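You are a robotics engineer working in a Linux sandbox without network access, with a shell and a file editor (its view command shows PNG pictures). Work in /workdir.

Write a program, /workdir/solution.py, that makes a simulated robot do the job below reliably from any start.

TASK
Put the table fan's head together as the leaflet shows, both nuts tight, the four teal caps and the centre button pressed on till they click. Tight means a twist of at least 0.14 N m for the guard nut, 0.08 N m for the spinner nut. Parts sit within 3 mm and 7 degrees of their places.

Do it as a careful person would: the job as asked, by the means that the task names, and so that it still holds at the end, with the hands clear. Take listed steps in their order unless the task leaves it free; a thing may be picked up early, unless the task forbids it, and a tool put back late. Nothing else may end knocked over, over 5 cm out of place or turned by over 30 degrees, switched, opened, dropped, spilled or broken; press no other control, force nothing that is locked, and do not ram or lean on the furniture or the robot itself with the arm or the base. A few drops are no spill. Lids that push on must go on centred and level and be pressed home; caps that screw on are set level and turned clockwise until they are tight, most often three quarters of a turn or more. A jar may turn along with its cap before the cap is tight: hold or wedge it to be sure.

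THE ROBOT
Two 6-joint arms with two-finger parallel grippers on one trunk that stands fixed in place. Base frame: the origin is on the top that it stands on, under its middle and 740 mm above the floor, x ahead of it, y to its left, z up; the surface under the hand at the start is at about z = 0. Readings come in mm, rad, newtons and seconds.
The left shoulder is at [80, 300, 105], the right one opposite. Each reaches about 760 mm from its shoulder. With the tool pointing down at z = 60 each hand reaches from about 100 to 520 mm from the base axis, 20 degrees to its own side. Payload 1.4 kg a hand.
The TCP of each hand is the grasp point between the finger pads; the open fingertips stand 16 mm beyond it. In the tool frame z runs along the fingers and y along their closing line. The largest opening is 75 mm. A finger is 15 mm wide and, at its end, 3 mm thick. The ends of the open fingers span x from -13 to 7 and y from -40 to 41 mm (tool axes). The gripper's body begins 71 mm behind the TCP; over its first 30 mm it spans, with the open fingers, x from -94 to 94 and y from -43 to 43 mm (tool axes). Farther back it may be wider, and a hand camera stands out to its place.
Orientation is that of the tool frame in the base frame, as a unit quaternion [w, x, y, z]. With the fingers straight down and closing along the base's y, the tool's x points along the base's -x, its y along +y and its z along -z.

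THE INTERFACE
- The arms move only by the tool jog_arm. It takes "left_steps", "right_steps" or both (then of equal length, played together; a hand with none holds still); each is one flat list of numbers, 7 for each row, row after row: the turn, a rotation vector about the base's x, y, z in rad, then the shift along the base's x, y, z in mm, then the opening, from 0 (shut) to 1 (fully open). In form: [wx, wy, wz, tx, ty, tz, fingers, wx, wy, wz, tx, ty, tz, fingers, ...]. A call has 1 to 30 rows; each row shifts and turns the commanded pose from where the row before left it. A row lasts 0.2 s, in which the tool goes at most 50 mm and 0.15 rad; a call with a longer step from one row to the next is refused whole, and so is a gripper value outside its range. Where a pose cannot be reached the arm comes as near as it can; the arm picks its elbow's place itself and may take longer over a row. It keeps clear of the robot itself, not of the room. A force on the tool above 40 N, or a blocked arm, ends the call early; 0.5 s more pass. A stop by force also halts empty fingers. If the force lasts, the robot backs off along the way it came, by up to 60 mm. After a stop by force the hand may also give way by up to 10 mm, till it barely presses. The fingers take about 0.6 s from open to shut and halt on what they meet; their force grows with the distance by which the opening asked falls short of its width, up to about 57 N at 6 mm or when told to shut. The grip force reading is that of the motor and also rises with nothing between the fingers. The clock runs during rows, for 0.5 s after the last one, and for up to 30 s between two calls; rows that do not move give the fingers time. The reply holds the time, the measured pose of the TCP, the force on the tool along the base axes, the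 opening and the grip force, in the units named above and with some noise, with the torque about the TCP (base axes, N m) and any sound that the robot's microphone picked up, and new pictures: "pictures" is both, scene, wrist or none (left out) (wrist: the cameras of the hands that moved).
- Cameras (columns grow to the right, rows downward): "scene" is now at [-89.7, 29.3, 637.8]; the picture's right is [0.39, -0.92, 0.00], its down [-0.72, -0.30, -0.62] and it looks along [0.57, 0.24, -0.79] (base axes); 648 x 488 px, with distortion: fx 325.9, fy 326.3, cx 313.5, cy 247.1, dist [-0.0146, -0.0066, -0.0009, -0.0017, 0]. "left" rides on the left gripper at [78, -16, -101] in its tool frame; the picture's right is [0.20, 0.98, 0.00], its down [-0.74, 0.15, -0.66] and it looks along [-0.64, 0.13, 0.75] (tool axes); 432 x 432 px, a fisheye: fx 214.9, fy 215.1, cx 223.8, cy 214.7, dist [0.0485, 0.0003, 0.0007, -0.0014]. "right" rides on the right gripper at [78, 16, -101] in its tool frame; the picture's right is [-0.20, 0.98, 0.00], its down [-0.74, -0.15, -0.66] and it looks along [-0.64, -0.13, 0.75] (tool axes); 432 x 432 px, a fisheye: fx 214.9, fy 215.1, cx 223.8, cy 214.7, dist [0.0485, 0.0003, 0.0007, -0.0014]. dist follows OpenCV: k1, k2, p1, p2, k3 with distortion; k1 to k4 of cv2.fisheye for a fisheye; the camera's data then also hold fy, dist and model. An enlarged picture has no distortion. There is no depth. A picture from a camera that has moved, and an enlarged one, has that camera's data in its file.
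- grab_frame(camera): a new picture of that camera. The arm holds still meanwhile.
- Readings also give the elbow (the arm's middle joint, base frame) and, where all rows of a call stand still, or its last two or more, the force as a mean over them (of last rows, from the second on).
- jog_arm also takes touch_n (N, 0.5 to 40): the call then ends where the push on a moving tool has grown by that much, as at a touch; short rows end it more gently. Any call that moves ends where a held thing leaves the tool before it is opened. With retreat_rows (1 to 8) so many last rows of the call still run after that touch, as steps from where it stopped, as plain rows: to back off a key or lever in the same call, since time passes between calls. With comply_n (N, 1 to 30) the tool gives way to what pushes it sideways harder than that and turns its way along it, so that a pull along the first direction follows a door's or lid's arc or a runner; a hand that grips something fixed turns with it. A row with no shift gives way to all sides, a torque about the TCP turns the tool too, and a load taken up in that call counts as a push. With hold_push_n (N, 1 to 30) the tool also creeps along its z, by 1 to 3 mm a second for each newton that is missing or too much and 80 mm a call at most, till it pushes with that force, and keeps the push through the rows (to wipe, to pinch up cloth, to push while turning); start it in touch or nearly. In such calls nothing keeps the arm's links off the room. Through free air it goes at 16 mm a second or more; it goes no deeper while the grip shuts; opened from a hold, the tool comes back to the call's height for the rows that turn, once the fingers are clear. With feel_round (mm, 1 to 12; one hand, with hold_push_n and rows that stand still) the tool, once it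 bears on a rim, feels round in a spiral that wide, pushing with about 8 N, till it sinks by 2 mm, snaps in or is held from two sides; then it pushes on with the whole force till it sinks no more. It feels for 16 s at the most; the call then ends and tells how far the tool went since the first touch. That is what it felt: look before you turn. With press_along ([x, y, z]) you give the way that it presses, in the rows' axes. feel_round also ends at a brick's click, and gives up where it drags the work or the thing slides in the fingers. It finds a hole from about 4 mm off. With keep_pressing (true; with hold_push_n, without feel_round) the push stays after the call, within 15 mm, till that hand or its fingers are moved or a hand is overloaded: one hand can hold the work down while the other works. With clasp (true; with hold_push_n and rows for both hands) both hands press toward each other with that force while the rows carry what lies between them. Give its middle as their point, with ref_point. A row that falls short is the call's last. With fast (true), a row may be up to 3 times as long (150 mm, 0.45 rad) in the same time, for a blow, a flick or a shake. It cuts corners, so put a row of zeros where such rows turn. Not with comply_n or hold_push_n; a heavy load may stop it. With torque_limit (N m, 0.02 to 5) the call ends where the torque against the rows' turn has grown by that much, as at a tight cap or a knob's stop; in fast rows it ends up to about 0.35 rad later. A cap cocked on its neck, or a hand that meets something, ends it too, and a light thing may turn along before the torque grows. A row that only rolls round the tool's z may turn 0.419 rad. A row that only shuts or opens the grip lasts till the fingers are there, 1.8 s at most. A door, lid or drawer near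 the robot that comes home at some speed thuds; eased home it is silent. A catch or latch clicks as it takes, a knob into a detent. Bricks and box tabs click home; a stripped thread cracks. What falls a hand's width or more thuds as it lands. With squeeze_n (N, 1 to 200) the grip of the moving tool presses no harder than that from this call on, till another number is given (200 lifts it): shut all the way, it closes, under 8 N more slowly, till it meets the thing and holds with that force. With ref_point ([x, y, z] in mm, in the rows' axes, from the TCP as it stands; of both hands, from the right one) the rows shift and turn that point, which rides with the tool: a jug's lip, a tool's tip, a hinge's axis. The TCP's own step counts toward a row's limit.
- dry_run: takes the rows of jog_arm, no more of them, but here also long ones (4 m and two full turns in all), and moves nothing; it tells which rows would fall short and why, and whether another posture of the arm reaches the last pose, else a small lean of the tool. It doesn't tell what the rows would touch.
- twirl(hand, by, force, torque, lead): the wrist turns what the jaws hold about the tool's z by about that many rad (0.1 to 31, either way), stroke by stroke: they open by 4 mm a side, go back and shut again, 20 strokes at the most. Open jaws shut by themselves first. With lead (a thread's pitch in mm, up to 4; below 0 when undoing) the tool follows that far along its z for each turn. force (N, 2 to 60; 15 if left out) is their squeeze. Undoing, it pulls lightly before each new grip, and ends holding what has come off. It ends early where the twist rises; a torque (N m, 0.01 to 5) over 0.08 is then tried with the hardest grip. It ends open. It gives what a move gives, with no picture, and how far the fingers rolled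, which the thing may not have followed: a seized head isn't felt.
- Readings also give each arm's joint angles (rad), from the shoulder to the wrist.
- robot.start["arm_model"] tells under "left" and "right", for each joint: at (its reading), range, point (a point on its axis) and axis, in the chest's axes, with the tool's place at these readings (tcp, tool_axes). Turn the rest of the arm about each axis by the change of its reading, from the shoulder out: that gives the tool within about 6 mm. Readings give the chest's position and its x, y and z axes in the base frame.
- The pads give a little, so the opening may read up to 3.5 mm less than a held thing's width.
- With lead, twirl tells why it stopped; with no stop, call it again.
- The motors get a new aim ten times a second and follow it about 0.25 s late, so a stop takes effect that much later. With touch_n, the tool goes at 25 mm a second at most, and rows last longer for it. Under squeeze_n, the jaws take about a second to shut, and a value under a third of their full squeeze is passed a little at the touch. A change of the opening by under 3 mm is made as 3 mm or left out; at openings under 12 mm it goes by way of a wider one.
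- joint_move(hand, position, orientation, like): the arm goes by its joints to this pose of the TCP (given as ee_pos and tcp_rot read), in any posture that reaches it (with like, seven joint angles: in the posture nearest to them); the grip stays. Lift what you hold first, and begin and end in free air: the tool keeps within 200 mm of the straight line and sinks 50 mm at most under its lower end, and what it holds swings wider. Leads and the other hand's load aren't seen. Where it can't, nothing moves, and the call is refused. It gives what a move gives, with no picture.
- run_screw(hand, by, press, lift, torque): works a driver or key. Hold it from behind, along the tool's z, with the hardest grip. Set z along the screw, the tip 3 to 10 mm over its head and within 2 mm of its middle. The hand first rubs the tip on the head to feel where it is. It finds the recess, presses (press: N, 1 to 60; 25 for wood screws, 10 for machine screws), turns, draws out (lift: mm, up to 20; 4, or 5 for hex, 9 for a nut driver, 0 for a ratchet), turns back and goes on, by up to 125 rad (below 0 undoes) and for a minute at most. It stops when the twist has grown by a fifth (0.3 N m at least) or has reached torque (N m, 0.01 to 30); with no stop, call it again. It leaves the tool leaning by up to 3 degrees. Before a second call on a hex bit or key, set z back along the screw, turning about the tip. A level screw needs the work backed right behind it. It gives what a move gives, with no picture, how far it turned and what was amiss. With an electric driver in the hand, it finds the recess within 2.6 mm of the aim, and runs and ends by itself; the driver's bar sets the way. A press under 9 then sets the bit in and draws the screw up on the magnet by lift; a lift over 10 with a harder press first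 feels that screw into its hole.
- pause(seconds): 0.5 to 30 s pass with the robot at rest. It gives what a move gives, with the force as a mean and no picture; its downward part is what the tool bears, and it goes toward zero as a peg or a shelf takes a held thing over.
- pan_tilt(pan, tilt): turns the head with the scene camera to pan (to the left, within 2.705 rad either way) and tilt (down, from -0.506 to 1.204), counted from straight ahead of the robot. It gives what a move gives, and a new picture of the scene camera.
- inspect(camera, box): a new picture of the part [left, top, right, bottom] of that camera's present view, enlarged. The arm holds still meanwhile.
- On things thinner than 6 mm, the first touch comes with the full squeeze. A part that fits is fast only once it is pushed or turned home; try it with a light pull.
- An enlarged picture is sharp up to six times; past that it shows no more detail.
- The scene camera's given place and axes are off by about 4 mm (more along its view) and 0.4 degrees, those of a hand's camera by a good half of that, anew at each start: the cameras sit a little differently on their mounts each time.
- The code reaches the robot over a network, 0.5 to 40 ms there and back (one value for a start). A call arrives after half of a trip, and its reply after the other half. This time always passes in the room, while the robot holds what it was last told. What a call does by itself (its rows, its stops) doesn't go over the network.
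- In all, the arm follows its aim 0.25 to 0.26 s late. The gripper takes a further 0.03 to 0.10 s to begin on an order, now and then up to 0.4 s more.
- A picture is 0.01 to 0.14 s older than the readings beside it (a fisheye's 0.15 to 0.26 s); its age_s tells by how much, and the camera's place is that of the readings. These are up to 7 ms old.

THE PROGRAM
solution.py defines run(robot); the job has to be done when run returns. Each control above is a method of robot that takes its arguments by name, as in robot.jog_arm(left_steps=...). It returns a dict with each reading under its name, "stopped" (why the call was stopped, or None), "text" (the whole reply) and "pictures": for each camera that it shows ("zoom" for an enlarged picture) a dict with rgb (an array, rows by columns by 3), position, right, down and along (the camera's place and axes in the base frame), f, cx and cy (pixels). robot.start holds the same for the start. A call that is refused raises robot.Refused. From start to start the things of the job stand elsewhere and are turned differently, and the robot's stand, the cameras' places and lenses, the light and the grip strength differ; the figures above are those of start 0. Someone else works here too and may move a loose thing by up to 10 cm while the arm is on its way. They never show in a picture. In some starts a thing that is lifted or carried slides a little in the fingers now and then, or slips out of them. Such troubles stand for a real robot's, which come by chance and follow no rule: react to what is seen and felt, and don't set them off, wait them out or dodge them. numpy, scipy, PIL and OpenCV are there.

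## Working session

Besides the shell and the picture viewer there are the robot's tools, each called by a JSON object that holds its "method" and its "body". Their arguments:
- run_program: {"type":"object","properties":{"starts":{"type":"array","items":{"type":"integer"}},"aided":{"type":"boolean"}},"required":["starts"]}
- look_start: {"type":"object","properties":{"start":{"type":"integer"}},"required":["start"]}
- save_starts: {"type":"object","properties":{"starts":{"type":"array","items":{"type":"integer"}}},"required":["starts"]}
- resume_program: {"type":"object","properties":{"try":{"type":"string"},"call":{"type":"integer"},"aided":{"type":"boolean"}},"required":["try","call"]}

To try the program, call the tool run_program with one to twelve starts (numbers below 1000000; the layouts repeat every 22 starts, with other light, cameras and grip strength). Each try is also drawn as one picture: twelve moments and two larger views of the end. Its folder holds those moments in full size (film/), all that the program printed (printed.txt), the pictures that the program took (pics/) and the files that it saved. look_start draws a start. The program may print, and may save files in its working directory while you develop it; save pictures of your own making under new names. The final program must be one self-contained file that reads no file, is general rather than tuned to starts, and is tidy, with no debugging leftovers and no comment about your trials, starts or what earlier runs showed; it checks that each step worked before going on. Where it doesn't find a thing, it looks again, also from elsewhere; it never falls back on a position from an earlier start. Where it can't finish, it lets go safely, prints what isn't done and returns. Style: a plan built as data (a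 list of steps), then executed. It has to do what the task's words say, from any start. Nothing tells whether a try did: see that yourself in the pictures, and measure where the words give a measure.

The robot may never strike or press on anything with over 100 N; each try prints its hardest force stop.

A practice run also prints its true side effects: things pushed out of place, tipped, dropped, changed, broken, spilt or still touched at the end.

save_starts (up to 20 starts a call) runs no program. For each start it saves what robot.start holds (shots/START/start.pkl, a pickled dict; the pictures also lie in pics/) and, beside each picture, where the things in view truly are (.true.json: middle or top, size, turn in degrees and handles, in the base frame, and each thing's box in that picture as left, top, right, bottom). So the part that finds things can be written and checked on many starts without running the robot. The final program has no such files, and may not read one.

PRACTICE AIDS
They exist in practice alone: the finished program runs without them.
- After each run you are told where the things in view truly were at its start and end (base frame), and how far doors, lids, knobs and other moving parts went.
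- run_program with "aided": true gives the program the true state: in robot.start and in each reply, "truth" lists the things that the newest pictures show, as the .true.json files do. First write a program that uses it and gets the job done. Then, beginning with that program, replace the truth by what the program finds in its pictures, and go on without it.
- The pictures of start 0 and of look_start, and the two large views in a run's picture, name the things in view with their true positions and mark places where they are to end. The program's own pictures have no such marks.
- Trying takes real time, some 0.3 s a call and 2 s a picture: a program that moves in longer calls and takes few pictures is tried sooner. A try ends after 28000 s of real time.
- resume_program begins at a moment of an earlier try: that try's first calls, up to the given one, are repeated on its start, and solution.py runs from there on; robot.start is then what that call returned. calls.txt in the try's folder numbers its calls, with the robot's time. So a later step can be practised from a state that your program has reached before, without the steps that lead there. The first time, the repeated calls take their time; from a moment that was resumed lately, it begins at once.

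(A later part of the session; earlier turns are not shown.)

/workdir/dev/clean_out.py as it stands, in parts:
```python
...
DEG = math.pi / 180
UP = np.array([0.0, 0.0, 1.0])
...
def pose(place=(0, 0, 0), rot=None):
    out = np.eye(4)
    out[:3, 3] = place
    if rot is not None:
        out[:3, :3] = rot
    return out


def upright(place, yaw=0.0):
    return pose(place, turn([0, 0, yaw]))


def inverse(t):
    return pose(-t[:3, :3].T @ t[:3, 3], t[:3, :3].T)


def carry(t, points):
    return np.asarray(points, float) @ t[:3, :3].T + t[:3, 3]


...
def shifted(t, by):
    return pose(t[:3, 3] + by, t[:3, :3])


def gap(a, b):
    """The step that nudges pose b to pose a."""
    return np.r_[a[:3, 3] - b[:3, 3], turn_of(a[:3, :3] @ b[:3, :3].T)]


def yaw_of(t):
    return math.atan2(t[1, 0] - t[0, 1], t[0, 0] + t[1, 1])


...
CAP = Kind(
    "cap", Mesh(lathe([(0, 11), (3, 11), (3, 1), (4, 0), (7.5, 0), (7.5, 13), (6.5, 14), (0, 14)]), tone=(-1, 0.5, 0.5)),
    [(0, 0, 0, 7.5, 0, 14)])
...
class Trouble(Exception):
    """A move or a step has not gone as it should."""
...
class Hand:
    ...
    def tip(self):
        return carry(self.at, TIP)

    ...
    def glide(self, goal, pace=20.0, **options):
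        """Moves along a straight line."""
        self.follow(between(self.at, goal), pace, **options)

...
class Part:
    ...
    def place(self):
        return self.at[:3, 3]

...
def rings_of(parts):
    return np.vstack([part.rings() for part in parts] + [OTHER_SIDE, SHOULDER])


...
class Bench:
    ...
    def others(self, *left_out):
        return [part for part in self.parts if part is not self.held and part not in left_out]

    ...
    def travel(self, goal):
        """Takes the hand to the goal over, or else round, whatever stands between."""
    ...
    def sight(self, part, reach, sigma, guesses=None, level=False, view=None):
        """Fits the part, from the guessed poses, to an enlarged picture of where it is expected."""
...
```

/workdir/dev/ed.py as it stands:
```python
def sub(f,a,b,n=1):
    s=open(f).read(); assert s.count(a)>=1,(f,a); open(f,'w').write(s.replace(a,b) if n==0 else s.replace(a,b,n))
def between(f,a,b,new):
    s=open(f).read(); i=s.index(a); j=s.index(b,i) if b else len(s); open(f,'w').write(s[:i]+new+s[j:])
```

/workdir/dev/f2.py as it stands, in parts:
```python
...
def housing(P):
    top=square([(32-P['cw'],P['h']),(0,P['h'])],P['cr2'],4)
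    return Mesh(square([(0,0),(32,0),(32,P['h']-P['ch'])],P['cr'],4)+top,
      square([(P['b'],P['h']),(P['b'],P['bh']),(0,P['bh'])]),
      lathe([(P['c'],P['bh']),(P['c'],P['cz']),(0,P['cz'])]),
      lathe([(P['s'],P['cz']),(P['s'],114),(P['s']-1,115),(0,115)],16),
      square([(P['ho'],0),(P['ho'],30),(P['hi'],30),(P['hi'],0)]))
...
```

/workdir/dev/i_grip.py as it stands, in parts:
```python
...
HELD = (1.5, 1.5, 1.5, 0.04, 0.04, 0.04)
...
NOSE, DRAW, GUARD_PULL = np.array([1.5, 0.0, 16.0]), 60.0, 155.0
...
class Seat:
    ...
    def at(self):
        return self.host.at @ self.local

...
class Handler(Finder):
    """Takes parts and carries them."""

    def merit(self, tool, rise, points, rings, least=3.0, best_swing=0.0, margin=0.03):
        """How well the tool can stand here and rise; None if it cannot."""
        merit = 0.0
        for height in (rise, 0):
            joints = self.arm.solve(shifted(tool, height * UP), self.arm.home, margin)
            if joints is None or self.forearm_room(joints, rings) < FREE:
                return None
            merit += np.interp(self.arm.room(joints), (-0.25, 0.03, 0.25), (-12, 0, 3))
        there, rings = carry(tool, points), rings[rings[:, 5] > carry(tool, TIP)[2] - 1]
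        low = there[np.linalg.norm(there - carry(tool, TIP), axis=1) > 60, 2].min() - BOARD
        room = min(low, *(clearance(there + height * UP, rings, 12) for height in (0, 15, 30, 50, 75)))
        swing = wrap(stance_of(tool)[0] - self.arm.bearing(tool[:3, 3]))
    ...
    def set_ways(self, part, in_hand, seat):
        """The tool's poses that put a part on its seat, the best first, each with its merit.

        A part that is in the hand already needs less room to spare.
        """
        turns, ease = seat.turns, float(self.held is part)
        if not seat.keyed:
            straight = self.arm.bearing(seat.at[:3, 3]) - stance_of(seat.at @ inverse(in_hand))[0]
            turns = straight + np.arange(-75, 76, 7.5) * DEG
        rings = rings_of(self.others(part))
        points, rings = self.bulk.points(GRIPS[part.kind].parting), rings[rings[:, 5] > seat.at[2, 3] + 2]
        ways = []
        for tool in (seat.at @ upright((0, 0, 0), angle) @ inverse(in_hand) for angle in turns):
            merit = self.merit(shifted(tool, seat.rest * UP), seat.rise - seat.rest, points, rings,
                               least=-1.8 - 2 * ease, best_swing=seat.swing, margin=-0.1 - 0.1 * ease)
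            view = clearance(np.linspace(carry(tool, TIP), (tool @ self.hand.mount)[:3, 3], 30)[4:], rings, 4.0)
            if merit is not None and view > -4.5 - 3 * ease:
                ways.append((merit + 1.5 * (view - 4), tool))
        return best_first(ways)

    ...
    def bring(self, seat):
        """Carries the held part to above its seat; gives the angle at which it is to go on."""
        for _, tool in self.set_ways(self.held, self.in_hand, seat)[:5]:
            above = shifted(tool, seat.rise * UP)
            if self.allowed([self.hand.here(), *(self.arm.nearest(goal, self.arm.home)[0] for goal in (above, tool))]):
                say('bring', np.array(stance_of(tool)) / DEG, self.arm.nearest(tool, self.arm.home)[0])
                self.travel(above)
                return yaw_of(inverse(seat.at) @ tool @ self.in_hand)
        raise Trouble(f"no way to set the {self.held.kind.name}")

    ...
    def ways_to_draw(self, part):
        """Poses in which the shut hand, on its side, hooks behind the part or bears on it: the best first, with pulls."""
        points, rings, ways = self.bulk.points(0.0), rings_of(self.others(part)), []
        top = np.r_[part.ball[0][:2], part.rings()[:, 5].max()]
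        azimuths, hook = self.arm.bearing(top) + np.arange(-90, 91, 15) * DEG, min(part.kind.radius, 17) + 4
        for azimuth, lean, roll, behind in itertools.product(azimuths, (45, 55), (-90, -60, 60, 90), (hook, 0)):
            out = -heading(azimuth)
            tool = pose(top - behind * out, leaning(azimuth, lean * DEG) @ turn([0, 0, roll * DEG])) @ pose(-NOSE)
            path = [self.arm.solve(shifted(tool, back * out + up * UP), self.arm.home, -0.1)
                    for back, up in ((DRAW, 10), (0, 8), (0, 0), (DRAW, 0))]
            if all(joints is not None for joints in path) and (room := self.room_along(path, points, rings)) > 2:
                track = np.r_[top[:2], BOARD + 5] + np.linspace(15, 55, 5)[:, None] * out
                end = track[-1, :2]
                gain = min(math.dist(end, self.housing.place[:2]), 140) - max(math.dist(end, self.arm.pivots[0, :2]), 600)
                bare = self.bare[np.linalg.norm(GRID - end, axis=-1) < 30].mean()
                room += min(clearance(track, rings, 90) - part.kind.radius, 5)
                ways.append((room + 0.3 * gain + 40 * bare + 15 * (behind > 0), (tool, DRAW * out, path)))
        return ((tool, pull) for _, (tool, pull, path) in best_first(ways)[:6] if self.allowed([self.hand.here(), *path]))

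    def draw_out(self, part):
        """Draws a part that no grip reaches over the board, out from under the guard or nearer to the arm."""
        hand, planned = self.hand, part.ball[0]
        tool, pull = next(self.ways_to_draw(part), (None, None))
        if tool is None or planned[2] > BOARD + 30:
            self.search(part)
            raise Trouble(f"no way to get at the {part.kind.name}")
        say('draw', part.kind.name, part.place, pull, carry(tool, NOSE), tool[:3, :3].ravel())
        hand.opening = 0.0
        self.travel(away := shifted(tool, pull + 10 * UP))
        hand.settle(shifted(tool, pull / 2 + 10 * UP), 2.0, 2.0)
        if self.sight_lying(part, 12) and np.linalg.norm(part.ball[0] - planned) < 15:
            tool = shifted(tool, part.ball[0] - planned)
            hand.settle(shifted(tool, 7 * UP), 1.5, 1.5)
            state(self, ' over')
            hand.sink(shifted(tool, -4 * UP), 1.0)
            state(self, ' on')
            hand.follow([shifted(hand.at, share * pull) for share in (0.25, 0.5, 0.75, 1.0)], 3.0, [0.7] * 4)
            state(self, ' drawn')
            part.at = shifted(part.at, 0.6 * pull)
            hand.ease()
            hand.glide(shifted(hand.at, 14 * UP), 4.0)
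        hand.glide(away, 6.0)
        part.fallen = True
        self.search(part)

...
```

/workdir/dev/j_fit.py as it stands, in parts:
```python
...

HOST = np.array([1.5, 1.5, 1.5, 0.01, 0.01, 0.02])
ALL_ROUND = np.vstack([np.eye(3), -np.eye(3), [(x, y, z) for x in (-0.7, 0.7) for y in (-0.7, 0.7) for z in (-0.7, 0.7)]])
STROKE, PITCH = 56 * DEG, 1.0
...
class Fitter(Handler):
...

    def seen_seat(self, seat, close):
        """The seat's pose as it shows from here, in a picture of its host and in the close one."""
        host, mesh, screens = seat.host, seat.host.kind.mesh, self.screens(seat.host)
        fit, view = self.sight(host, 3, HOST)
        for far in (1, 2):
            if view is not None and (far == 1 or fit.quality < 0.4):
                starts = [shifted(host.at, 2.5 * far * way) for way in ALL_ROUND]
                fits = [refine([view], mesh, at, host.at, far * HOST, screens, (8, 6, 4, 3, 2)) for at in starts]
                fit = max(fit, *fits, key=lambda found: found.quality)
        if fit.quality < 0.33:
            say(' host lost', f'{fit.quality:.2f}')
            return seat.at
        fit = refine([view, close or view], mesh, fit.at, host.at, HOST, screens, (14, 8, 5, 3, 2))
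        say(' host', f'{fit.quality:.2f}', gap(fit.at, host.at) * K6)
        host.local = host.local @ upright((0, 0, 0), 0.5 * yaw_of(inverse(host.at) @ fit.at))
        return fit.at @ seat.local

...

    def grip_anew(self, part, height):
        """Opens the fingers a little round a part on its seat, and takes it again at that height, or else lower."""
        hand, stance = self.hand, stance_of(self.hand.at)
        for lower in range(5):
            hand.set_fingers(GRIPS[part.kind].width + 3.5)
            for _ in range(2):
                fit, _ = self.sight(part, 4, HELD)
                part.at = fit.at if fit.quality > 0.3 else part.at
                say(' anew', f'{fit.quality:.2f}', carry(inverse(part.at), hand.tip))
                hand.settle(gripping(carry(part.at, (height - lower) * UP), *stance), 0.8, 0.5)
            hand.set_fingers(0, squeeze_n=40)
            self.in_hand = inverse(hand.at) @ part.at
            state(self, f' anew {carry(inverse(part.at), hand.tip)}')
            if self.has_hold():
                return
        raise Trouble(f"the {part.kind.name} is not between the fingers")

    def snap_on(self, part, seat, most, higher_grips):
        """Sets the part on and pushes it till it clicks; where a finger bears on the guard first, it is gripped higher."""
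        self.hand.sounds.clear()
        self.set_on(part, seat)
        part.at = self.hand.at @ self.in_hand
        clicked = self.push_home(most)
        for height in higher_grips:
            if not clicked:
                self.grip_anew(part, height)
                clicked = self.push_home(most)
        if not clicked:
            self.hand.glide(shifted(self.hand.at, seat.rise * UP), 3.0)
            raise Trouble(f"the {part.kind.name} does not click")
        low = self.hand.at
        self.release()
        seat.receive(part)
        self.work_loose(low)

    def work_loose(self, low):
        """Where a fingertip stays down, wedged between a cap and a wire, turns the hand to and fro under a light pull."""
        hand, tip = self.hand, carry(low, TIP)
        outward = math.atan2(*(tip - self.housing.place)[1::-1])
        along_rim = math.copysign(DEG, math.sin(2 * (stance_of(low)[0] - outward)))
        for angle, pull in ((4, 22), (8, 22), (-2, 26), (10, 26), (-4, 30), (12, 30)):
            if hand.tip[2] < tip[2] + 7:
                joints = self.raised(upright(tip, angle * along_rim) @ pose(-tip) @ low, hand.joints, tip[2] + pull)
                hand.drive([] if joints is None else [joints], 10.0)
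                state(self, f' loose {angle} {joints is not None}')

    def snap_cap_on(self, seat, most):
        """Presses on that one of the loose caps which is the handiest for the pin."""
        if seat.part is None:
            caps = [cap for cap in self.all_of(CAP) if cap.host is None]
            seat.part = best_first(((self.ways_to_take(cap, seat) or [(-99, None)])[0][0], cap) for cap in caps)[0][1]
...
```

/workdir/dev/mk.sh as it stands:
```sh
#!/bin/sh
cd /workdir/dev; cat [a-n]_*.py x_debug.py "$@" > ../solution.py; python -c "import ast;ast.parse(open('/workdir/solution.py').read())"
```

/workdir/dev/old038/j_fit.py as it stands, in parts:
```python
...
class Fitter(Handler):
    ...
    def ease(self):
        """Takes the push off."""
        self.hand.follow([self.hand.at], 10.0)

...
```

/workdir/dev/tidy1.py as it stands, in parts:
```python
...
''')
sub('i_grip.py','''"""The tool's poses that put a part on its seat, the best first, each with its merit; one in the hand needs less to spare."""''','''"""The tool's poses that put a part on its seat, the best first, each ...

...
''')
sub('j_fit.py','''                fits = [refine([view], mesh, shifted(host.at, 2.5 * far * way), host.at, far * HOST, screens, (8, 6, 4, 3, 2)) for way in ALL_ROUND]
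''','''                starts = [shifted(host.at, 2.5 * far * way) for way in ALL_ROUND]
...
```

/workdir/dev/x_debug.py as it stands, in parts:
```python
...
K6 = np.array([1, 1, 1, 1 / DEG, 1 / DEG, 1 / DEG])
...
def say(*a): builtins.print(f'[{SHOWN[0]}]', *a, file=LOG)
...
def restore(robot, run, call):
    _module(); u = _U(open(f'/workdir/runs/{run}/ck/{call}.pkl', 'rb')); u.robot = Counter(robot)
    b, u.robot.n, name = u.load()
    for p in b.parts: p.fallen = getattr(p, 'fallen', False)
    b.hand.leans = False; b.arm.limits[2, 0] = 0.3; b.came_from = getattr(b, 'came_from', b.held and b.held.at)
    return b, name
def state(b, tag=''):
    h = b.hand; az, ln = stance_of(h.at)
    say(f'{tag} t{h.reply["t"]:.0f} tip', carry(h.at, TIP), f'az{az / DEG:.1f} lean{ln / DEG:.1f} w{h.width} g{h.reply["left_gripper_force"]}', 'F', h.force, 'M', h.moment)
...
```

```bash
cd /workdir/dev; cat > /tmp/e.py <<'E'
from ed import *
sub('j_fit.py','''        if fit.quality < 0.33:
            say(' host lost\'''','''        if view is not None and fit.quality < 0.46:
            self.check_board(host, view, fit.quality)
        if fit.quality < 0.33:
            say(' host lost\'''')
sub('j_fit.py','''    def seen_seat(self, seat, close):''','''    def check_board(self, host, view, quality):
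        """Looks round a host that shows poorly; where it shows well elsewhere, the board has slid with all that is on it."""
        steps = range(-36, 37, 12)
        guesses = [shifted(host.at, (x, y, 0)) for x in steps for y in steps if math.hypot(x, y) < 40]
        fit, _ = self.sight(host, 8, ADRIFT, guesses, level=True, view=view)
        say(' board', f'{quality:.2f} {fit.quality:.2f}', gap(fit.at, host.at) * K6)
        if fit.quality > max(0.5, quality + 0.1) and math.dist(fit.at[:2, 3], host.place[:2]) > 7:
            move = upright(np.r_[fit.at[:2, 3], host.place[2]], yaw_of(fit.at)) @ inverse(host.at)
            for part in self.others():
                if part.host is None:
                    part.at = move @ part.at
            raise Trouble("the board has slid")

    def seen_seat(self, seat, close):''')
sub('j_fit.py','''HOST = np.array([1.5, 1.5, 1.5, 0.01, 0.01, 0.02])
''','''HOST, ADRIFT = np.array([(1.5, 1.5, 1.5, 0.01, 0.01, 0.02), (20, 20, 1.5, 0.01, 0.01, 0.1)])
''')
sub('j_fit.py','''    def grip_anew(self, part, height):''','''    def seen_resting(self, part, seat):
        """The pose of a part that rests on its seat: as it shows, or where that is in doubt, as the seat does."""
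        fit, view = self.sight(part, 4, HELD)
        home = self.seen_seat(seat, view) @ pose(seat.rest / 2 * UP)
        say(' resting', f'{fit.quality:.2f}', gap(fit.at, home)[:3])
        return fit.at if fit.quality > 0.65 or math.dist(fit.at[:3, 3], home[:3, 3]) < 1.8 else home

    def grip_anew(self, part, seat, height):''')
sub('j_fit.py','''                fit, _ = self.sight(part, 4, HELD)
                part.at = fit.at if fit.quality > 0.3 else part.at
                say(' anew', f'{fit.quality:.2f}', carry(inverse(part.at), hand.tip))
''','''                part.at = self.seen_resting(part, seat)
                say(' anew', carry(inverse(part.at), hand.tip))
''')
sub('j_fit.py','self.grip_anew(part, height)','self.grip_anew(part, seat, height)')
sub('j_fit.py','''        """Where a fingertip stays down, wedged between a cap and a wire, turns the hand to and fro under a light pull."""
''','''        """Frees a fingertip that stays down between a cap and a wire: turns it to and fro under a pull, or draws it back."""
''')
sub('j_fit.py','''                state(self, f' loose {angle} {joints is not None}')
''','''                state(self, f' loose {angle} {joints is not None}')
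        if hand.tip[2] < tip[2] + 7:
            hand.ease()
            hand.glide(hand.at @ pose((0, 0, -30)), 3.0)
            state(self, ' drawn back')
''')
sub('i_grip.py','''np.arange(-75, 76, 7.5) * DEG
        rings = rings_of(self.others(part))''','''np.arange(-75, 76, 2.5 if ease and part.kind is CAP else 7.5) * DEG
        rings = rings_of(self.others(part))''')
sub('i_grip.py','self.set_ways(self.held, self.in_hand, seat)[:5]','self.set_ways(self.held, self.in_hand, seat)[:12]')
sub('i_grip.py','''                ways.append((room + 0.3 * gain + 40 * bare + 15 * (behind > 0), (tool, DRAW * out, path)))''',
'''                tried = sum(math.dist(place[:2], top[:2]) < 12 and pull @ out > 0.95 * DRAW for place, pull in self.draws)
                ways.append((room + 0.3 * gain + 40 * bare + 15 * (behind > 0) - 12 * tried, (tool, DRAW * out, path)))''')
sub('i_grip.py','''        hand.opening = 0.0
        self.travel(away''','''        self.draws.append((planned, pull))
        hand.opening = 0.0
        self.travel(away''')
sub('i_grip.py','''    """Takes parts and carries them."""
''','''    """Takes parts and carries them."""

    def __init__(self, robot):
        super().__init__(robot)
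        self.draws = []
''')
sub('x_debug.py',"b.hand.leans = False;","b.hand.leans = False; b.draws = getattr(b, 'draws', []);")
E
PYTHONPATH=. python /tmp/e.py && diff <(cat old078/[a-n]_*.py) <(cat [a-n]_*.py) | grep -c '^[<>]'
cat > /tmp/hook.py <<'E'

_begin, _once = begin, []
def begin(b, name):
    if name == 'press cap 4 on' and not _once:
        _once.append(1)
        move = upright(b.housing.place + np.array([-14, 9, 0]), 1.5 * DEG) @ pose(-b.housing.place)
        for part in b.others():
            if part.host is None: part.at = move @ part.at
        say('!! belief shifted')
    _begin(b, name)
E
sh mk.sh /tmp/hook.py
```

```text
51
```

{"method": "run_program", "body": {"starts": [268,226,232,235,271], "aided": false}}

```text
start 268: the program ran to its end; ended at 1341 s after 897 calls; force stops 0; side effects: none; picture: runs/079_start268/film.png
truly, at the start (base frame, mm): rear guard middle [775.0, 83.0, 35.0], turned 180.0 degrees; shaft spacer middle [535.0, 260.0, 24.0], turned -180.0 degrees; fan propeller middle [701.0, 275.0, 21.0], turned 123.0 degrees; front guard middle [192.0, 43.0, 32.0], turned 2.0 degrees; guard nut middle [490.0, 205.0, 17.0], turned -180.0 degrees; spinner nut middle [369.0, 193.0, 20.0], turned -85.0 degrees; guard cap middle [382.0, 152.0, 18.0], turned -175.0 degrees; guard cap middle [294.0, 192.0, 18.0], turned 151.0 degrees; guard cap middle [362.0, 100.0, 18.0], turned -174.0 degrees; guard cap middle [415.0, 249.0, 18.0], turned 83.0 degrees; centre button middle [243.0, 199.0, 18.0], turned -177.0 degrees; fan head leaflet middle [548.0, -165.0, 133.0], turned 173.0 degrees; fan job board middle [510.0, 145.0, 21.0], turned 180.0 degrees; fan housing middle [510.0, 100.0, 69.0],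 turned -180.0 degrees
truly, at the end (base frame, mm): rear guard middle [510.0, 99.0, 97.0], turned -179.0 degrees; fan propeller middle [514.0, 104.0, 108.0], turned 102.0 degrees; front guard middle [510.0, 99.0, 128.0], turned 1.0 degrees; guard nut middle [510.0, 100.0, 82.0], turned 100.0 degrees; spinner nut middle [510.0, 100.0, 127.0], turned -44.0 degrees; guard cap middle [444.0, 162.0, 117.0], turned 155.0 degrees; guard cap middle [447.0, 34.0, 117.0], turned 96.0 degrees; guard cap middle [573.0, 165.0, 117.0], turned -160.0 degrees; guard cap middle [576.0, 37.0, 117.0], turned 121.0 degrees; centre button middle [510.0, 99.0, 150.0], turned 164.0 degrees; fan head leaflet middle [548.0, -165.0, 133.0], turned 173.0 degrees; fan job board middle [510.0, 145.0, 21.0], turned 180.0 degrees; fan housing middle [510.0, 100.0, 69.0], turned -180.0 degrees
[51] put the rear guard on: the arm was stopped: stopped in row 6 (left hand): the held thing left the tool
[255] The fan's head is put together.

start 226: the program ran to its end; ended at 1558 s after 1061 calls; force stops 0; side effects: none; picture: runs/079_start226/film.png
truly, at the start (base frame, mm): rear guard middle [775.0, 83.0, 35.0], turned 180.0 degrees; shaft spacer middle [535.0, 260.0, 24.0], turned -180.0 degrees; fan propeller middle [749.0, 266.0, 21.0], turned 60.0 degrees; front guard middle [169.0, 121.0, 32.0], turned 90.0 degrees; guard nut middle [514.0, 201.0, 17.0], turned 144.0 degrees; spinner nut middle [365.0, 194.0, 20.0], turned 163.0 degrees; guard cap middle [308.0, 152.0, 18.0], turned 106.0 degrees; guard cap middle [357.0, 124.0, 18.0], turned 21.0 degrees; guard cap middle [297.0, 255.0, 18.0], turned -133.0 degrees; guard cap middle [340.0, 265.0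, 18.0], turned 111.0 degrees; centre button middle [230.0, 237.0, 18.0], turned 171.0 degrees; fan head leaflet middle [464.0, -172.0, 133.0], turned -177.0 degrees; fan job board middle [510.0, 145.0, 21.0], turned -180.0 degrees; fan housing middle [510.0, 100.0, 69.0], turned -180.0 degrees
truly, at the end (base frame, mm): rear guard middle [510.0, 100.0, 97.0], turned -178.0 degrees; fan propeller middle [511.0, 105.0, 108.0], turned 128.0 degrees; front guard middle [510.0, 101.0, 128.0], turned 92.0 degrees; guard nut middle [510.0, 100.0, 82.0], turned 57.0 degrees; spinner nut middle [510.0, 100.0, 127.0], turned -156.0 degrees; guard cap middle [572.0, 166.0, 117.0], turned 114.0 degrees; guard cap middle [576.0, 38.0, 117.0], turned 48.0 degrees; guard cap middle [444.0, 162.0, 117.0], turned -163.0 degrees; guard cap middle [448.0, 34.0, 117.0], turned 94.0 degrees; centre button middle [510.0, 101.0, 150.0], turned 137.0 degrees; fan head leaflet middle [464.0, -172.0, 133.0], turned -177.0 degrees; fan job board middle [510.0, 145.0, 21.0], turned 180.0 degrees; fan housing middle [510.0, 100.0, 69.0], turned 180.0 degrees
[232] press cap 1 on: the cap does not click
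[285] press cap 4 on: the board has slid
[303] The fan's head is put together.

start 232: the program ran to its end; ended at 1328 s after 900 calls; force stops 0; side effects: none; picture: runs/079_start232/film.png
truly, at the start (base frame, mm): rear guard middle [775.0, 83.0, 35.0], turned 180.0 degrees; shaft spacer middle [535.0, 260.0, 24.0], turned -180.0 degrees; fan propeller middle [645.0, 258.0, 21.0], turned 86.0 degrees; front guard middle [162.0, 99.0, 32.0], turned -176.0 degrees; guard nut middle [503.0, 183.0, 17.0], turned 16.0 degrees; spinner nut middle [321.0, 97.0, 20.0], turned 57.0 degrees; guard cap middle [371.0, 211.0, 18.0], turned 66.0 degrees; guard cap middle [345.0, 150.0, 18.0], turned -128.0 degrees; guard cap middle [405.0, 101.0, 18.0], turned -74.0 degrees; guard cap middle [380.0, 138.0, 18.0], turned 158.0 degrees; centre button middle [263.0, 300.0, 18.0], turned -84.0 degrees; fan head leaflet middle [487.0, -181.0, 133.0], turned 173.0 degrees; fan job board middle [510.0, 145.0, 21.0], turned 180.0 degrees; fan housing middle [510.0, 100.0, 69.0], turned -180.0 degrees; stabiliser chassis middle [510.0, -75.0, -148.0], turned -180.0 degrees; stabiliser job board middle [510.0, -63.0, -173.0], turned 180.0 degrees
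truly, at the end (base frame, mm): rear guard middle [510.0, 100.0, 97.0], turned -178.0 degrees; fan propeller middle [515.0, 101.0, 108.0], turned 67.0 degrees; front guard middle [510.0, 100.0, 128.0], turned -88.0 degrees; guard nut middle [510.0, 100.0, 82.0], turned -57.0 degrees; spinner nut middle [510.0, 100.0, 127.0], turned 120.0 degrees; guard cap middle [577.0, 38.0, 117.0], turned 96.0 degrees; guard cap middle [572.0, 167.0, 117.0], turned -122.0 degrees; guard cap middle [448.0, 33.0, 117.0], turned -55.0 degrees; guard cap middle [444.0, 162.0, 117.0], turned 143.0 degrees; centre button middle [510.0, 100.0, 150.0], turned -139.0 degrees; fan head leaflet middle [487.0, -181.0, 133.0], turned 173.0 degrees; fan job board middle [510.0, 145.0, 21.0], turned 180.0 degrees; fan housing middle [510.0, 100.0, 69.0], turned -180.0 degrees; stabiliser chassis middle [510.0, -75.0, -148.0], turned -180.0 degrees; stabiliser job board middle [510.0, -63.0, -173.0], turned 180.0 degrees
[237] press cap 4 on: the board has slid
[257] The fan's head is put together.

start 235: the program ran to its end; ended at 1133 s after 771 calls; force stops 0; side effects: none; picture: runs/079_start235/film.png
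truly, at the start (base frame, mm): rear guard middle [775.0, 83.0, 35.0], turned 180.0 degrees; shaft spacer middle [535.0, 260.0, 24.0], turned -180.0 degrees; fan propeller middle [663.0, 278.0, 21.0], turned 108.0 degrees; front guard middle [205.0, 77.0, 32.0], turned -176.0 degrees; guard nut middle [490.0, 205.0, 17.0], turned 180.0 degrees; spinner nut middle [376.0, 202.0, 20.0], turned -164.0 degrees; guard cap middle [334.0, 205.0, 18.0], turned -54.0 degrees; guard cap middle [302.0, 197.0, 18.0], turned -75.0 degrees; guard cap middle [322.0, 261.0, 18.0], turned 15.0 degrees; guard cap middle [427.0, 270.0, 18.0], turned -34.0 degrees; centre button middle [184.0, 254.0, 18.0], turned 135.0 degrees; fan head leaflet middle [506.0, -174.0, 133.0], turned -179.0 degrees; fan job board middle [510.0, 145.0, 21.0], turned -180.0 degrees; fan housing middle [510.0, 100.0, 69.0], turned -180.0 degrees
truly, at the end (base frame, mm): rear guard middle [510.0, 100.0, 97.0], turned -179.0 degrees; shaft spacer middle [510.0, 100.0, 93.0], turned 160.0 degrees; fan propeller middle [514.0, 103.0, 108.0], turned 88.0 degrees; front guard middle [510.0, 101.0, 128.0], turned -179.0 degrees; guard nut middle [510.0, 100.0, 82.0], turned 93.0 degrees; spinner nut middle [510.0, 100.0, 127.0], turned -84.0 degrees; guard cap middle [574.0, 165.0, 117.0], turned -57.0 degrees; guard cap middle [446.0, 35.0, 117.0], turned -79.0 degrees; guard cap middle [445.0, 164.0, 117.0], turned -21.0 degrees; guard cap middle [575.0, 36.0, 117.0], turned -20.0 degrees; centre button middle [510.0, 101.0, 150.0], turned -154.0 degrees; fan head leaflet middle [506.0, -174.0, 133.0], turned -179.0 degrees; fan job board middle [510.0, 145.0, 21.0], turned 180.0 degrees; fan housing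 middle [510.0, 100.0, 69.0], turned 180.0 degrees
[135] start the spinner nut: the arm was stopped: stopped in row 7 (left hand): the held thing left the tool
[214] press cap 4 on: the board has slid
[232] The fan's head is put together.

start 271: the program ran to its end; ended at 1249 s after 832 calls; force stops 0; side effects: none; picture: runs/079_start271/film.png
truly, at the start (base frame, mm): rear guard middle [719.0, 65.0, 35.0], turned 177.0 degrees; shaft spacer middle [535.0, 260.0, 24.0], turned -180.0 degrees; fan propeller middle [706.0, 267.0, 21.0], turned 98.0 degrees; front guard middle [240.0, 100.0, 32.0], turned 96.0 degrees; guard nut middle [527.0, 200.0, 17.0], turned -105.0 degrees; spinner nut middle [439.0, 224.0, 20.0], turned 45.0 degrees; guard cap middle [384.0, 165.0, 18.0], turned 158.0 degrees; guard cap middle [337.0, 262.0, 18.0], turned 127.0 degrees; guard cap middle [369.0, 102.0, 18.0], turned 175.0 degrees; guard cap middle [423.0, 128.0, 18.0], turned -38.0 degrees; centre button middle [238.0, 290.0, 18.0], turned -128.0 degrees; fan head leaflet middle [410.0, -165.0, 133.0], turned 176.0 degrees; fan job board middle [510.0, 145.0, 21.0], turned -180.0 degrees; fan housing middle [510.0, 100.0, 69.0], turned -180.0 degrees
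truly, at the end (base frame, mm): rear guard middle [510.0, 100.0, 97.0], turned -178.0 degrees; shaft spacer middle [510.0, 100.0, 93.0], turned 162.0 degrees; fan propeller middle [515.0, 102.0, 108.0], turned 78.0 degrees; front guard middle [510.0, 100.0, 128.0], turned 92.0 degrees; guard nut middle [510.0, 100.0, 82.0], turned 166.0 degrees; spinner nut middle [510.0, 100.0, 127.0], turned 124.0 degrees; guard cap middle [576.0, 37.0, 117.0], turned -167.0 degrees; guard cap middle [448.0, 34.0, 117.0], turned 54.0 degrees; guard cap middle [444.0, 162.0, 117.0], turned 134.0 degrees; guard cap middle [573.0, 166.0, 117.0], turned -36.0 degrees; centre button middle [510.0, 100.0, 150.0], turned -102.0 degrees; fan head leaflet middle [410.0, -165.0, 133.0], turned 176.0 degrees; fan job board middle [510.0, 145.0, 21.0], turned 180.0 degrees; fan housing middle [510.0, 100.0, 69.0], turned -180.0 degrees
[216] press cap 4 on: the board has slid
[240] The fan's head is put together.
```

```bash
cd /workdir; for s in 268 226 232 235 271; do echo "=== $s"; awk '/== press cap 1/,/== press cap 2/' runs/079_start$s/log.txt | awk '/ bring /,0' | grep -E "bring|over|anew \[.* t|resting|heard|open|loose|drawn|!!|board" | cut -c1-150 | head -44;  grep -E " board |belief|slid" runs/079_start$s/log.txt | awk '{print}' | tail -4; grep -c " board " runs/079_start$s/log.txt; tail -1 runs/079_start$s/log.txt; done
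```

```text
=== 268
[187] bring [15.02 48.89] [0.66 0.79 0.81 0.86 2.28 0.67]
[199]  over [-0.25 0.08 3.81] yaw 30.3 t960 tip [550.60 16.77 121.99] az14.6 lean48.7 w13.9 g22.0 F [0.80 0.50 0.20] M [0.02 0.01 -0.01]
[199]    >> ['heard: snap']
[199]  open t976 tip [553.15 15.58 119.09] az14.8 lean49.8 w20.9 g0.0 F [0.78 -0.57 0.58] M [-0.05 -0.03 -0.01]
[138]  board 0.45 0.45 [-0.35 -0.16 0.04 0.19 -0.02 0.50]
[221] !! belief shifted
[234]  board 0.46 0.55 [12.30 -9.95 0.10 0.24 0.11 0.06]
2
[255] == end wall1771 cpu161
=== 226
[206] bring [5.92 48.52] [0.59 0.82 0.81 0.87 2.12 0.63]
[216]  over [-0.30 -0.66 6.64] yaw 30.3 t972 tip [589.76 36.02 125.04] az5.3 lean48.6 w13.9 g21.0 F [1.90 -2.10 1.30] M [0.00 0.06 0.02]
[218]  resting 0.83 [-0.66 -0.90 0.45]
[220]  resting 0.82 [-0.32 -0.73 0.44]
[220]  anew [0.18 -2.19 12.27] t1026 tip [592.62 37.06 125.82] az5.4 lean49.1 w0.0 g0.0 F [0.44 0.02 0.61] M [0.02 0.00 0.00]
[222]  resting 0.71 [-0.85 -1.15 0.57]
[224]  resting 0.82 [-0.01 -1.00 0.47]
[224]  anew [-0.05 0.30 10.85] t1042 tip [592.20 37.42 121.93] az5.5 lean49.1 w13.6 g35.7 F [0.97 -0.83 1.24] M [0.00 -0.01 0.02]
[226]  resting 0.79 [0.20 -0.75 0.39]
[228]  resting 0.71 [-0.27 -0.53 0.57]
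[228]  anew [-0.84 0.40 13.26] t1087 tip [591.23 37.35 124.56] az5.1 lean49.5 w13.6 g36.6 F [1.10 -0.64 0.19] M [0.00 -0.01 0.02]
[230]  resting 0.63 [0.22 -0.57 0.32]
[232]  resting 0.79 [0.58 -0.65 0.28]
[232]  anew [-0.29 -0.34 11.66] t1132 tip [592.42 37.13 122.77] az5.1 lean49.5 w13.6 g35.3 F [-1.40 0.84 0.29] M [-0.03 0.01 0.00]
[232] !! press cap 1 on: the cap does not click
[232] bring [6.25 49.66] [0.58 0.80 0.83 0.83 2.12 0.62]
[242]  over [0.23 -0.54 7.61] yaw 29.9 t1186 tip [592.22 36.65 128.36] az5.8 lean52.6 w13.6 g34.7 F [-0.10 -0.50 0.00] M [0.02 -0.03 0.00]
[244]  resting 0.86 [-0.53 -1.44 0.60]
[246]  resting 0.83 [0.61 -1.12 0.48]
[246]  anew [0.60 0.85 11.58] t1229 tip [592.47 38.43 123.34] az6.3 lean53.5 w13.3 g36.5 F [0.42 -0.19 0.50] M [-0.03 -0.01 0.00]
[246]    >> ['heard: snap', 'stops so far: 13']
[246]  open t1248 tip [593.86 34.78 122.93] az5.2 lean53.4 w21.2 g0.2 F [0.76 -0.70 1.18] M [0.01 -0.01 0.00]
[202]  board 0.46 0.25 [-4.59 0.25 -1.64 0.04 0.22 -0.74]
[272] !! belief shifted
[285]  board 0.38 0.59 [14.74 -8.23 0.82 0.21 0.03 -0.02]
[285] !! press cap 4 on: the board has slid
8
[303] == end wall2442 cpu185
=== 232
[200] bring [15.23 48.36] [0.61 0.80 0.81 0.88 2.16 0.68]
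[206]  over [-0.95 -0.31 6.43] yaw 25.9 t1031 tip [567.84 40.80 124.16] az14.7 lean47.7 w13.9 g21.8 F [0.21 -0.17 0.01] M [-0.03 -0.08 0.00]
[206]    >> ['heard: snap']
[206]  open t1055 tip [569.42 38.43 119.02] az14.8 lean48.7 w20.8 g0.2 F [1.21 -1.48 -0.76] M [0.00 0.01 0.02]
[230] !! belief shifted
[237]  board 0.45 0.64 [13.82 -8.57 -0.07 0.11 -0.17 -1.82]
[237] !! press cap 4 on: the board has slid
2
[257] == end wall1648 cpu138
=== 235
[179] bring [7.58 48.38] [0.61 0.79 0.84 0.82 2.14 0.55]
[187]  over [0.57 0.49 5.48] yaw 15.9 t880 tip [574.20 35.62 124.89] az7.6 lean48.4 w14.1 g22.2 F [0.20 0.00 0.10] M [0.00 0.01 0.01]
[187]    >> ['heard: snap']
[187]  open t897 tip [574.59 33.07 119.67] az8.0 lean48.6 w21.0 g0.0 F [-0.66 0.48 -1.58] M [-0.03 0.01 -0.01]
[124]  board 0.46 0.43 [0.00 -0.67 0.04 0.06 -0.06 0.58]
[207] !! belief shifted
[214]  board 0.43 0.65 [13.04 -9.86 0.23 0.06 -0.09 -2.06]
[214] !! press cap 4 on: the board has slid
4
[232] == end wall1406 cpu124
=== 271
[179] bring [9.61 46.78] [0.59 0.79 0.82 0.85 2.09 0.56]
[187]  over [-0.52 -0.41 7.58] yaw 34.8 t926 tip [569.76 29.60 125.12] az9.7 lean46.4 w14.0 g21.5 F [-1.20 1.70 -1.40] M [0.01 -0.01 0.00]
[187]    >> ['heard: snap']
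[187]  open t949 tip [571.66 28.29 118.69] az10.6 lean47.1 w20.7 g0.0 F [0.51 -0.83 1.08] M [0.05 0.02 0.08]
[207] !! belief shifted
[216]  board 0.41 0.64 [12.86 -9.85 -0.14 0.25 0.02 -0.70]
[216] !! press cap 4 on: the board has slid
2
[240] == end wall1543 cpu132
```

```bash
cd /workdir/dev; sed -i 's/max(0.5, quality + 0.1)/max(0.5, quality + 0.06)/' j_fit.py; python clean.py && cp clean_out.py ../solution.py && mkdir -p old080 && cp [a-n]_*.py clean_out.py old080/; diff old078/clean_out.py ../solution.py; python -m pyflakes ../solution.py 2>&1 | head -5; awk 'length>125' ../solution.py | wc -l; grep -nE "say\(|state\(|show\(|begin\(|open\(|pickle" ../solution.py | head; stat -c '%y %n' ../runs/078_start2*/calls.txt ../runs/079_start2*/calls.txt | cut -c12-19,36- | sort
```

```text
once: ['__len__']
attrs never read set()
2303 lines; longest [125, 125, 125, 125, 125, 125, 125, 125] over 140: 0 over 120: 46
1562a1563,1566
>     def __init__(self, robot):
>         super().__init__(robot)
>         self.draws = []
> 
1586c1590
<             turns = straight + np.arange(-75, 76, 7.5) * DEG
---
>             turns = straight + np.arange(-75, 76, 2.5 if ease and part.kind is CAP else 7.5) * DEG
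1719c1723
<         for _, tool in self.set_ways(self.held, self.in_hand, seat)[:5]:
---
>         for _, tool in self.set_ways(self.held, self.in_hand, seat)[:12]:
1853c1857,1858
<                 ways.append((room + 0.3 * gain + 40 * bare + 15 * (behind > 0), (tool, DRAW * out, path)))
---
>                 tried = sum(math.dist(place[:2], top[:2]) < 12 and pull @ out > 0.95 * DRAW for place, pull in self.draws)
>                 ways.append((room + 0.3 * gain + 40 * bare + 15 * (behind > 0) - 12 * tried, (tool, DRAW * out, path)))
1862a1868
>         self.draws.append((planned, pull))
1908c1914
< HOST = np.array([1.5, 1.5, 1.5, 0.01, 0.01, 0.02])
---
> HOST, ADRIFT = np.array([(1.5, 1.5, 1.5, 0.01, 0.01, 0.02), (20, 20, 1.5, 0.01, 0.01, 0.1)])
1920a1927,1938
>     def check_board(self, host, view, quality):
>         """Looks round a host that shows poorly; where it shows well elsewhere, the board has slid with all that is on it."""
>         steps = range(-36, 37, 12)
>         guesses = [shifted(host.at, (x, y, 0)) for x in steps for y in steps if math.hypot(x, y) < 40]
>         fit, _ = self.sight(host, 8, ADRIFT, guesses, level=True, view=view)
>         if fit.quality > max(0.5, quality + 0.06) and math.dist(fit.at[:2, 3], host.place[:2]) > 7:
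>             move = upright(np.r_[fit.at[:2, 3], host.place[2]], yaw_of(fit.at)) @ inverse(host.at)
>             for part in self.others():
>                 if part.host is None:
>                     part.at = move @ part.at
>             raise Trouble("the board has slid")
> 
1929a1948,1949
>         if view is not None and fit.quality < 0.46:
>             self.check_board(host, view, fit.quality)
2138c2158,2164
<     def grip_anew(self, part, height):
---
>     def seen_resting(self, part, seat):
>         """The pose of a part that rests on its seat: as it shows, or where that is in doubt, as the seat does."""
>         fit, view = self.sight(part, 4, HELD)
>         home = self.seen_seat(seat, view) @ pose(seat.rest / 2 * UP)
>         return fit.at if fit.quality > 0.65 or math.dist(fit.at[:3, 3], home[:3, 3]) < 1.8 else home
> 
>     def grip_anew(self, part, seat, height):
2144,2145c2170
<                 fit, _ = self.sight(part, 4, HELD)
<                 part.at = fit.at if fit.quality > 0.3 else part.at
---
>                 part.at = self.seen_resting(part, seat)
2161c2186
<                 self.grip_anew(part, height)
---
>                 self.grip_anew(part, seat, height)
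2172c2197
<         """Where a fingertip stays down, wedged between a cap and a wire, turns the hand to and fro under a light pull."""
---
>         """Frees a fingertip that stays down between a cap and a wire: turns it to and fro under a pull, or draws it back."""
2179a2205,2207
>         if hand.tip[2] < tip[2] + 7:
>             hand.ease()
>             hand.glide(hand.at @ pose((0, 0, -30)), 3.0)
python3.13: No module named pyflakes
0
00:00:00 ../runs/078_start261/calls.txt
00:00:00 ../runs/078_start262/calls.txt
00:00:00 ../runs/078_start263/calls.txt
00:00:00 ../runs/078_start264/calls.txt
00:00:00 ../runs/078_start265/calls.txt
00:00:00 ../runs/078_start266/calls.txt
00:00:00 ../runs/078_start267/calls.txt
00:00:00 ../runs/078_start268/calls.txt
00:00:00 ../runs/078_start269/calls.txt
00:00:00 ../runs/078_start270/calls.txt
00:00:00 ../runs/078_start271/calls.txt
00:00:00 ../runs/078_start272/calls.txt
00:00:00 ../runs/079_start226/calls.txt
00:00:00 ../runs/079_start232/calls.txt
00:00:00 ../runs/079_start235/calls.txt
00:00:00 ../runs/079_start268/calls.txt
00:00:00 ../runs/079_start271/calls.txt
```

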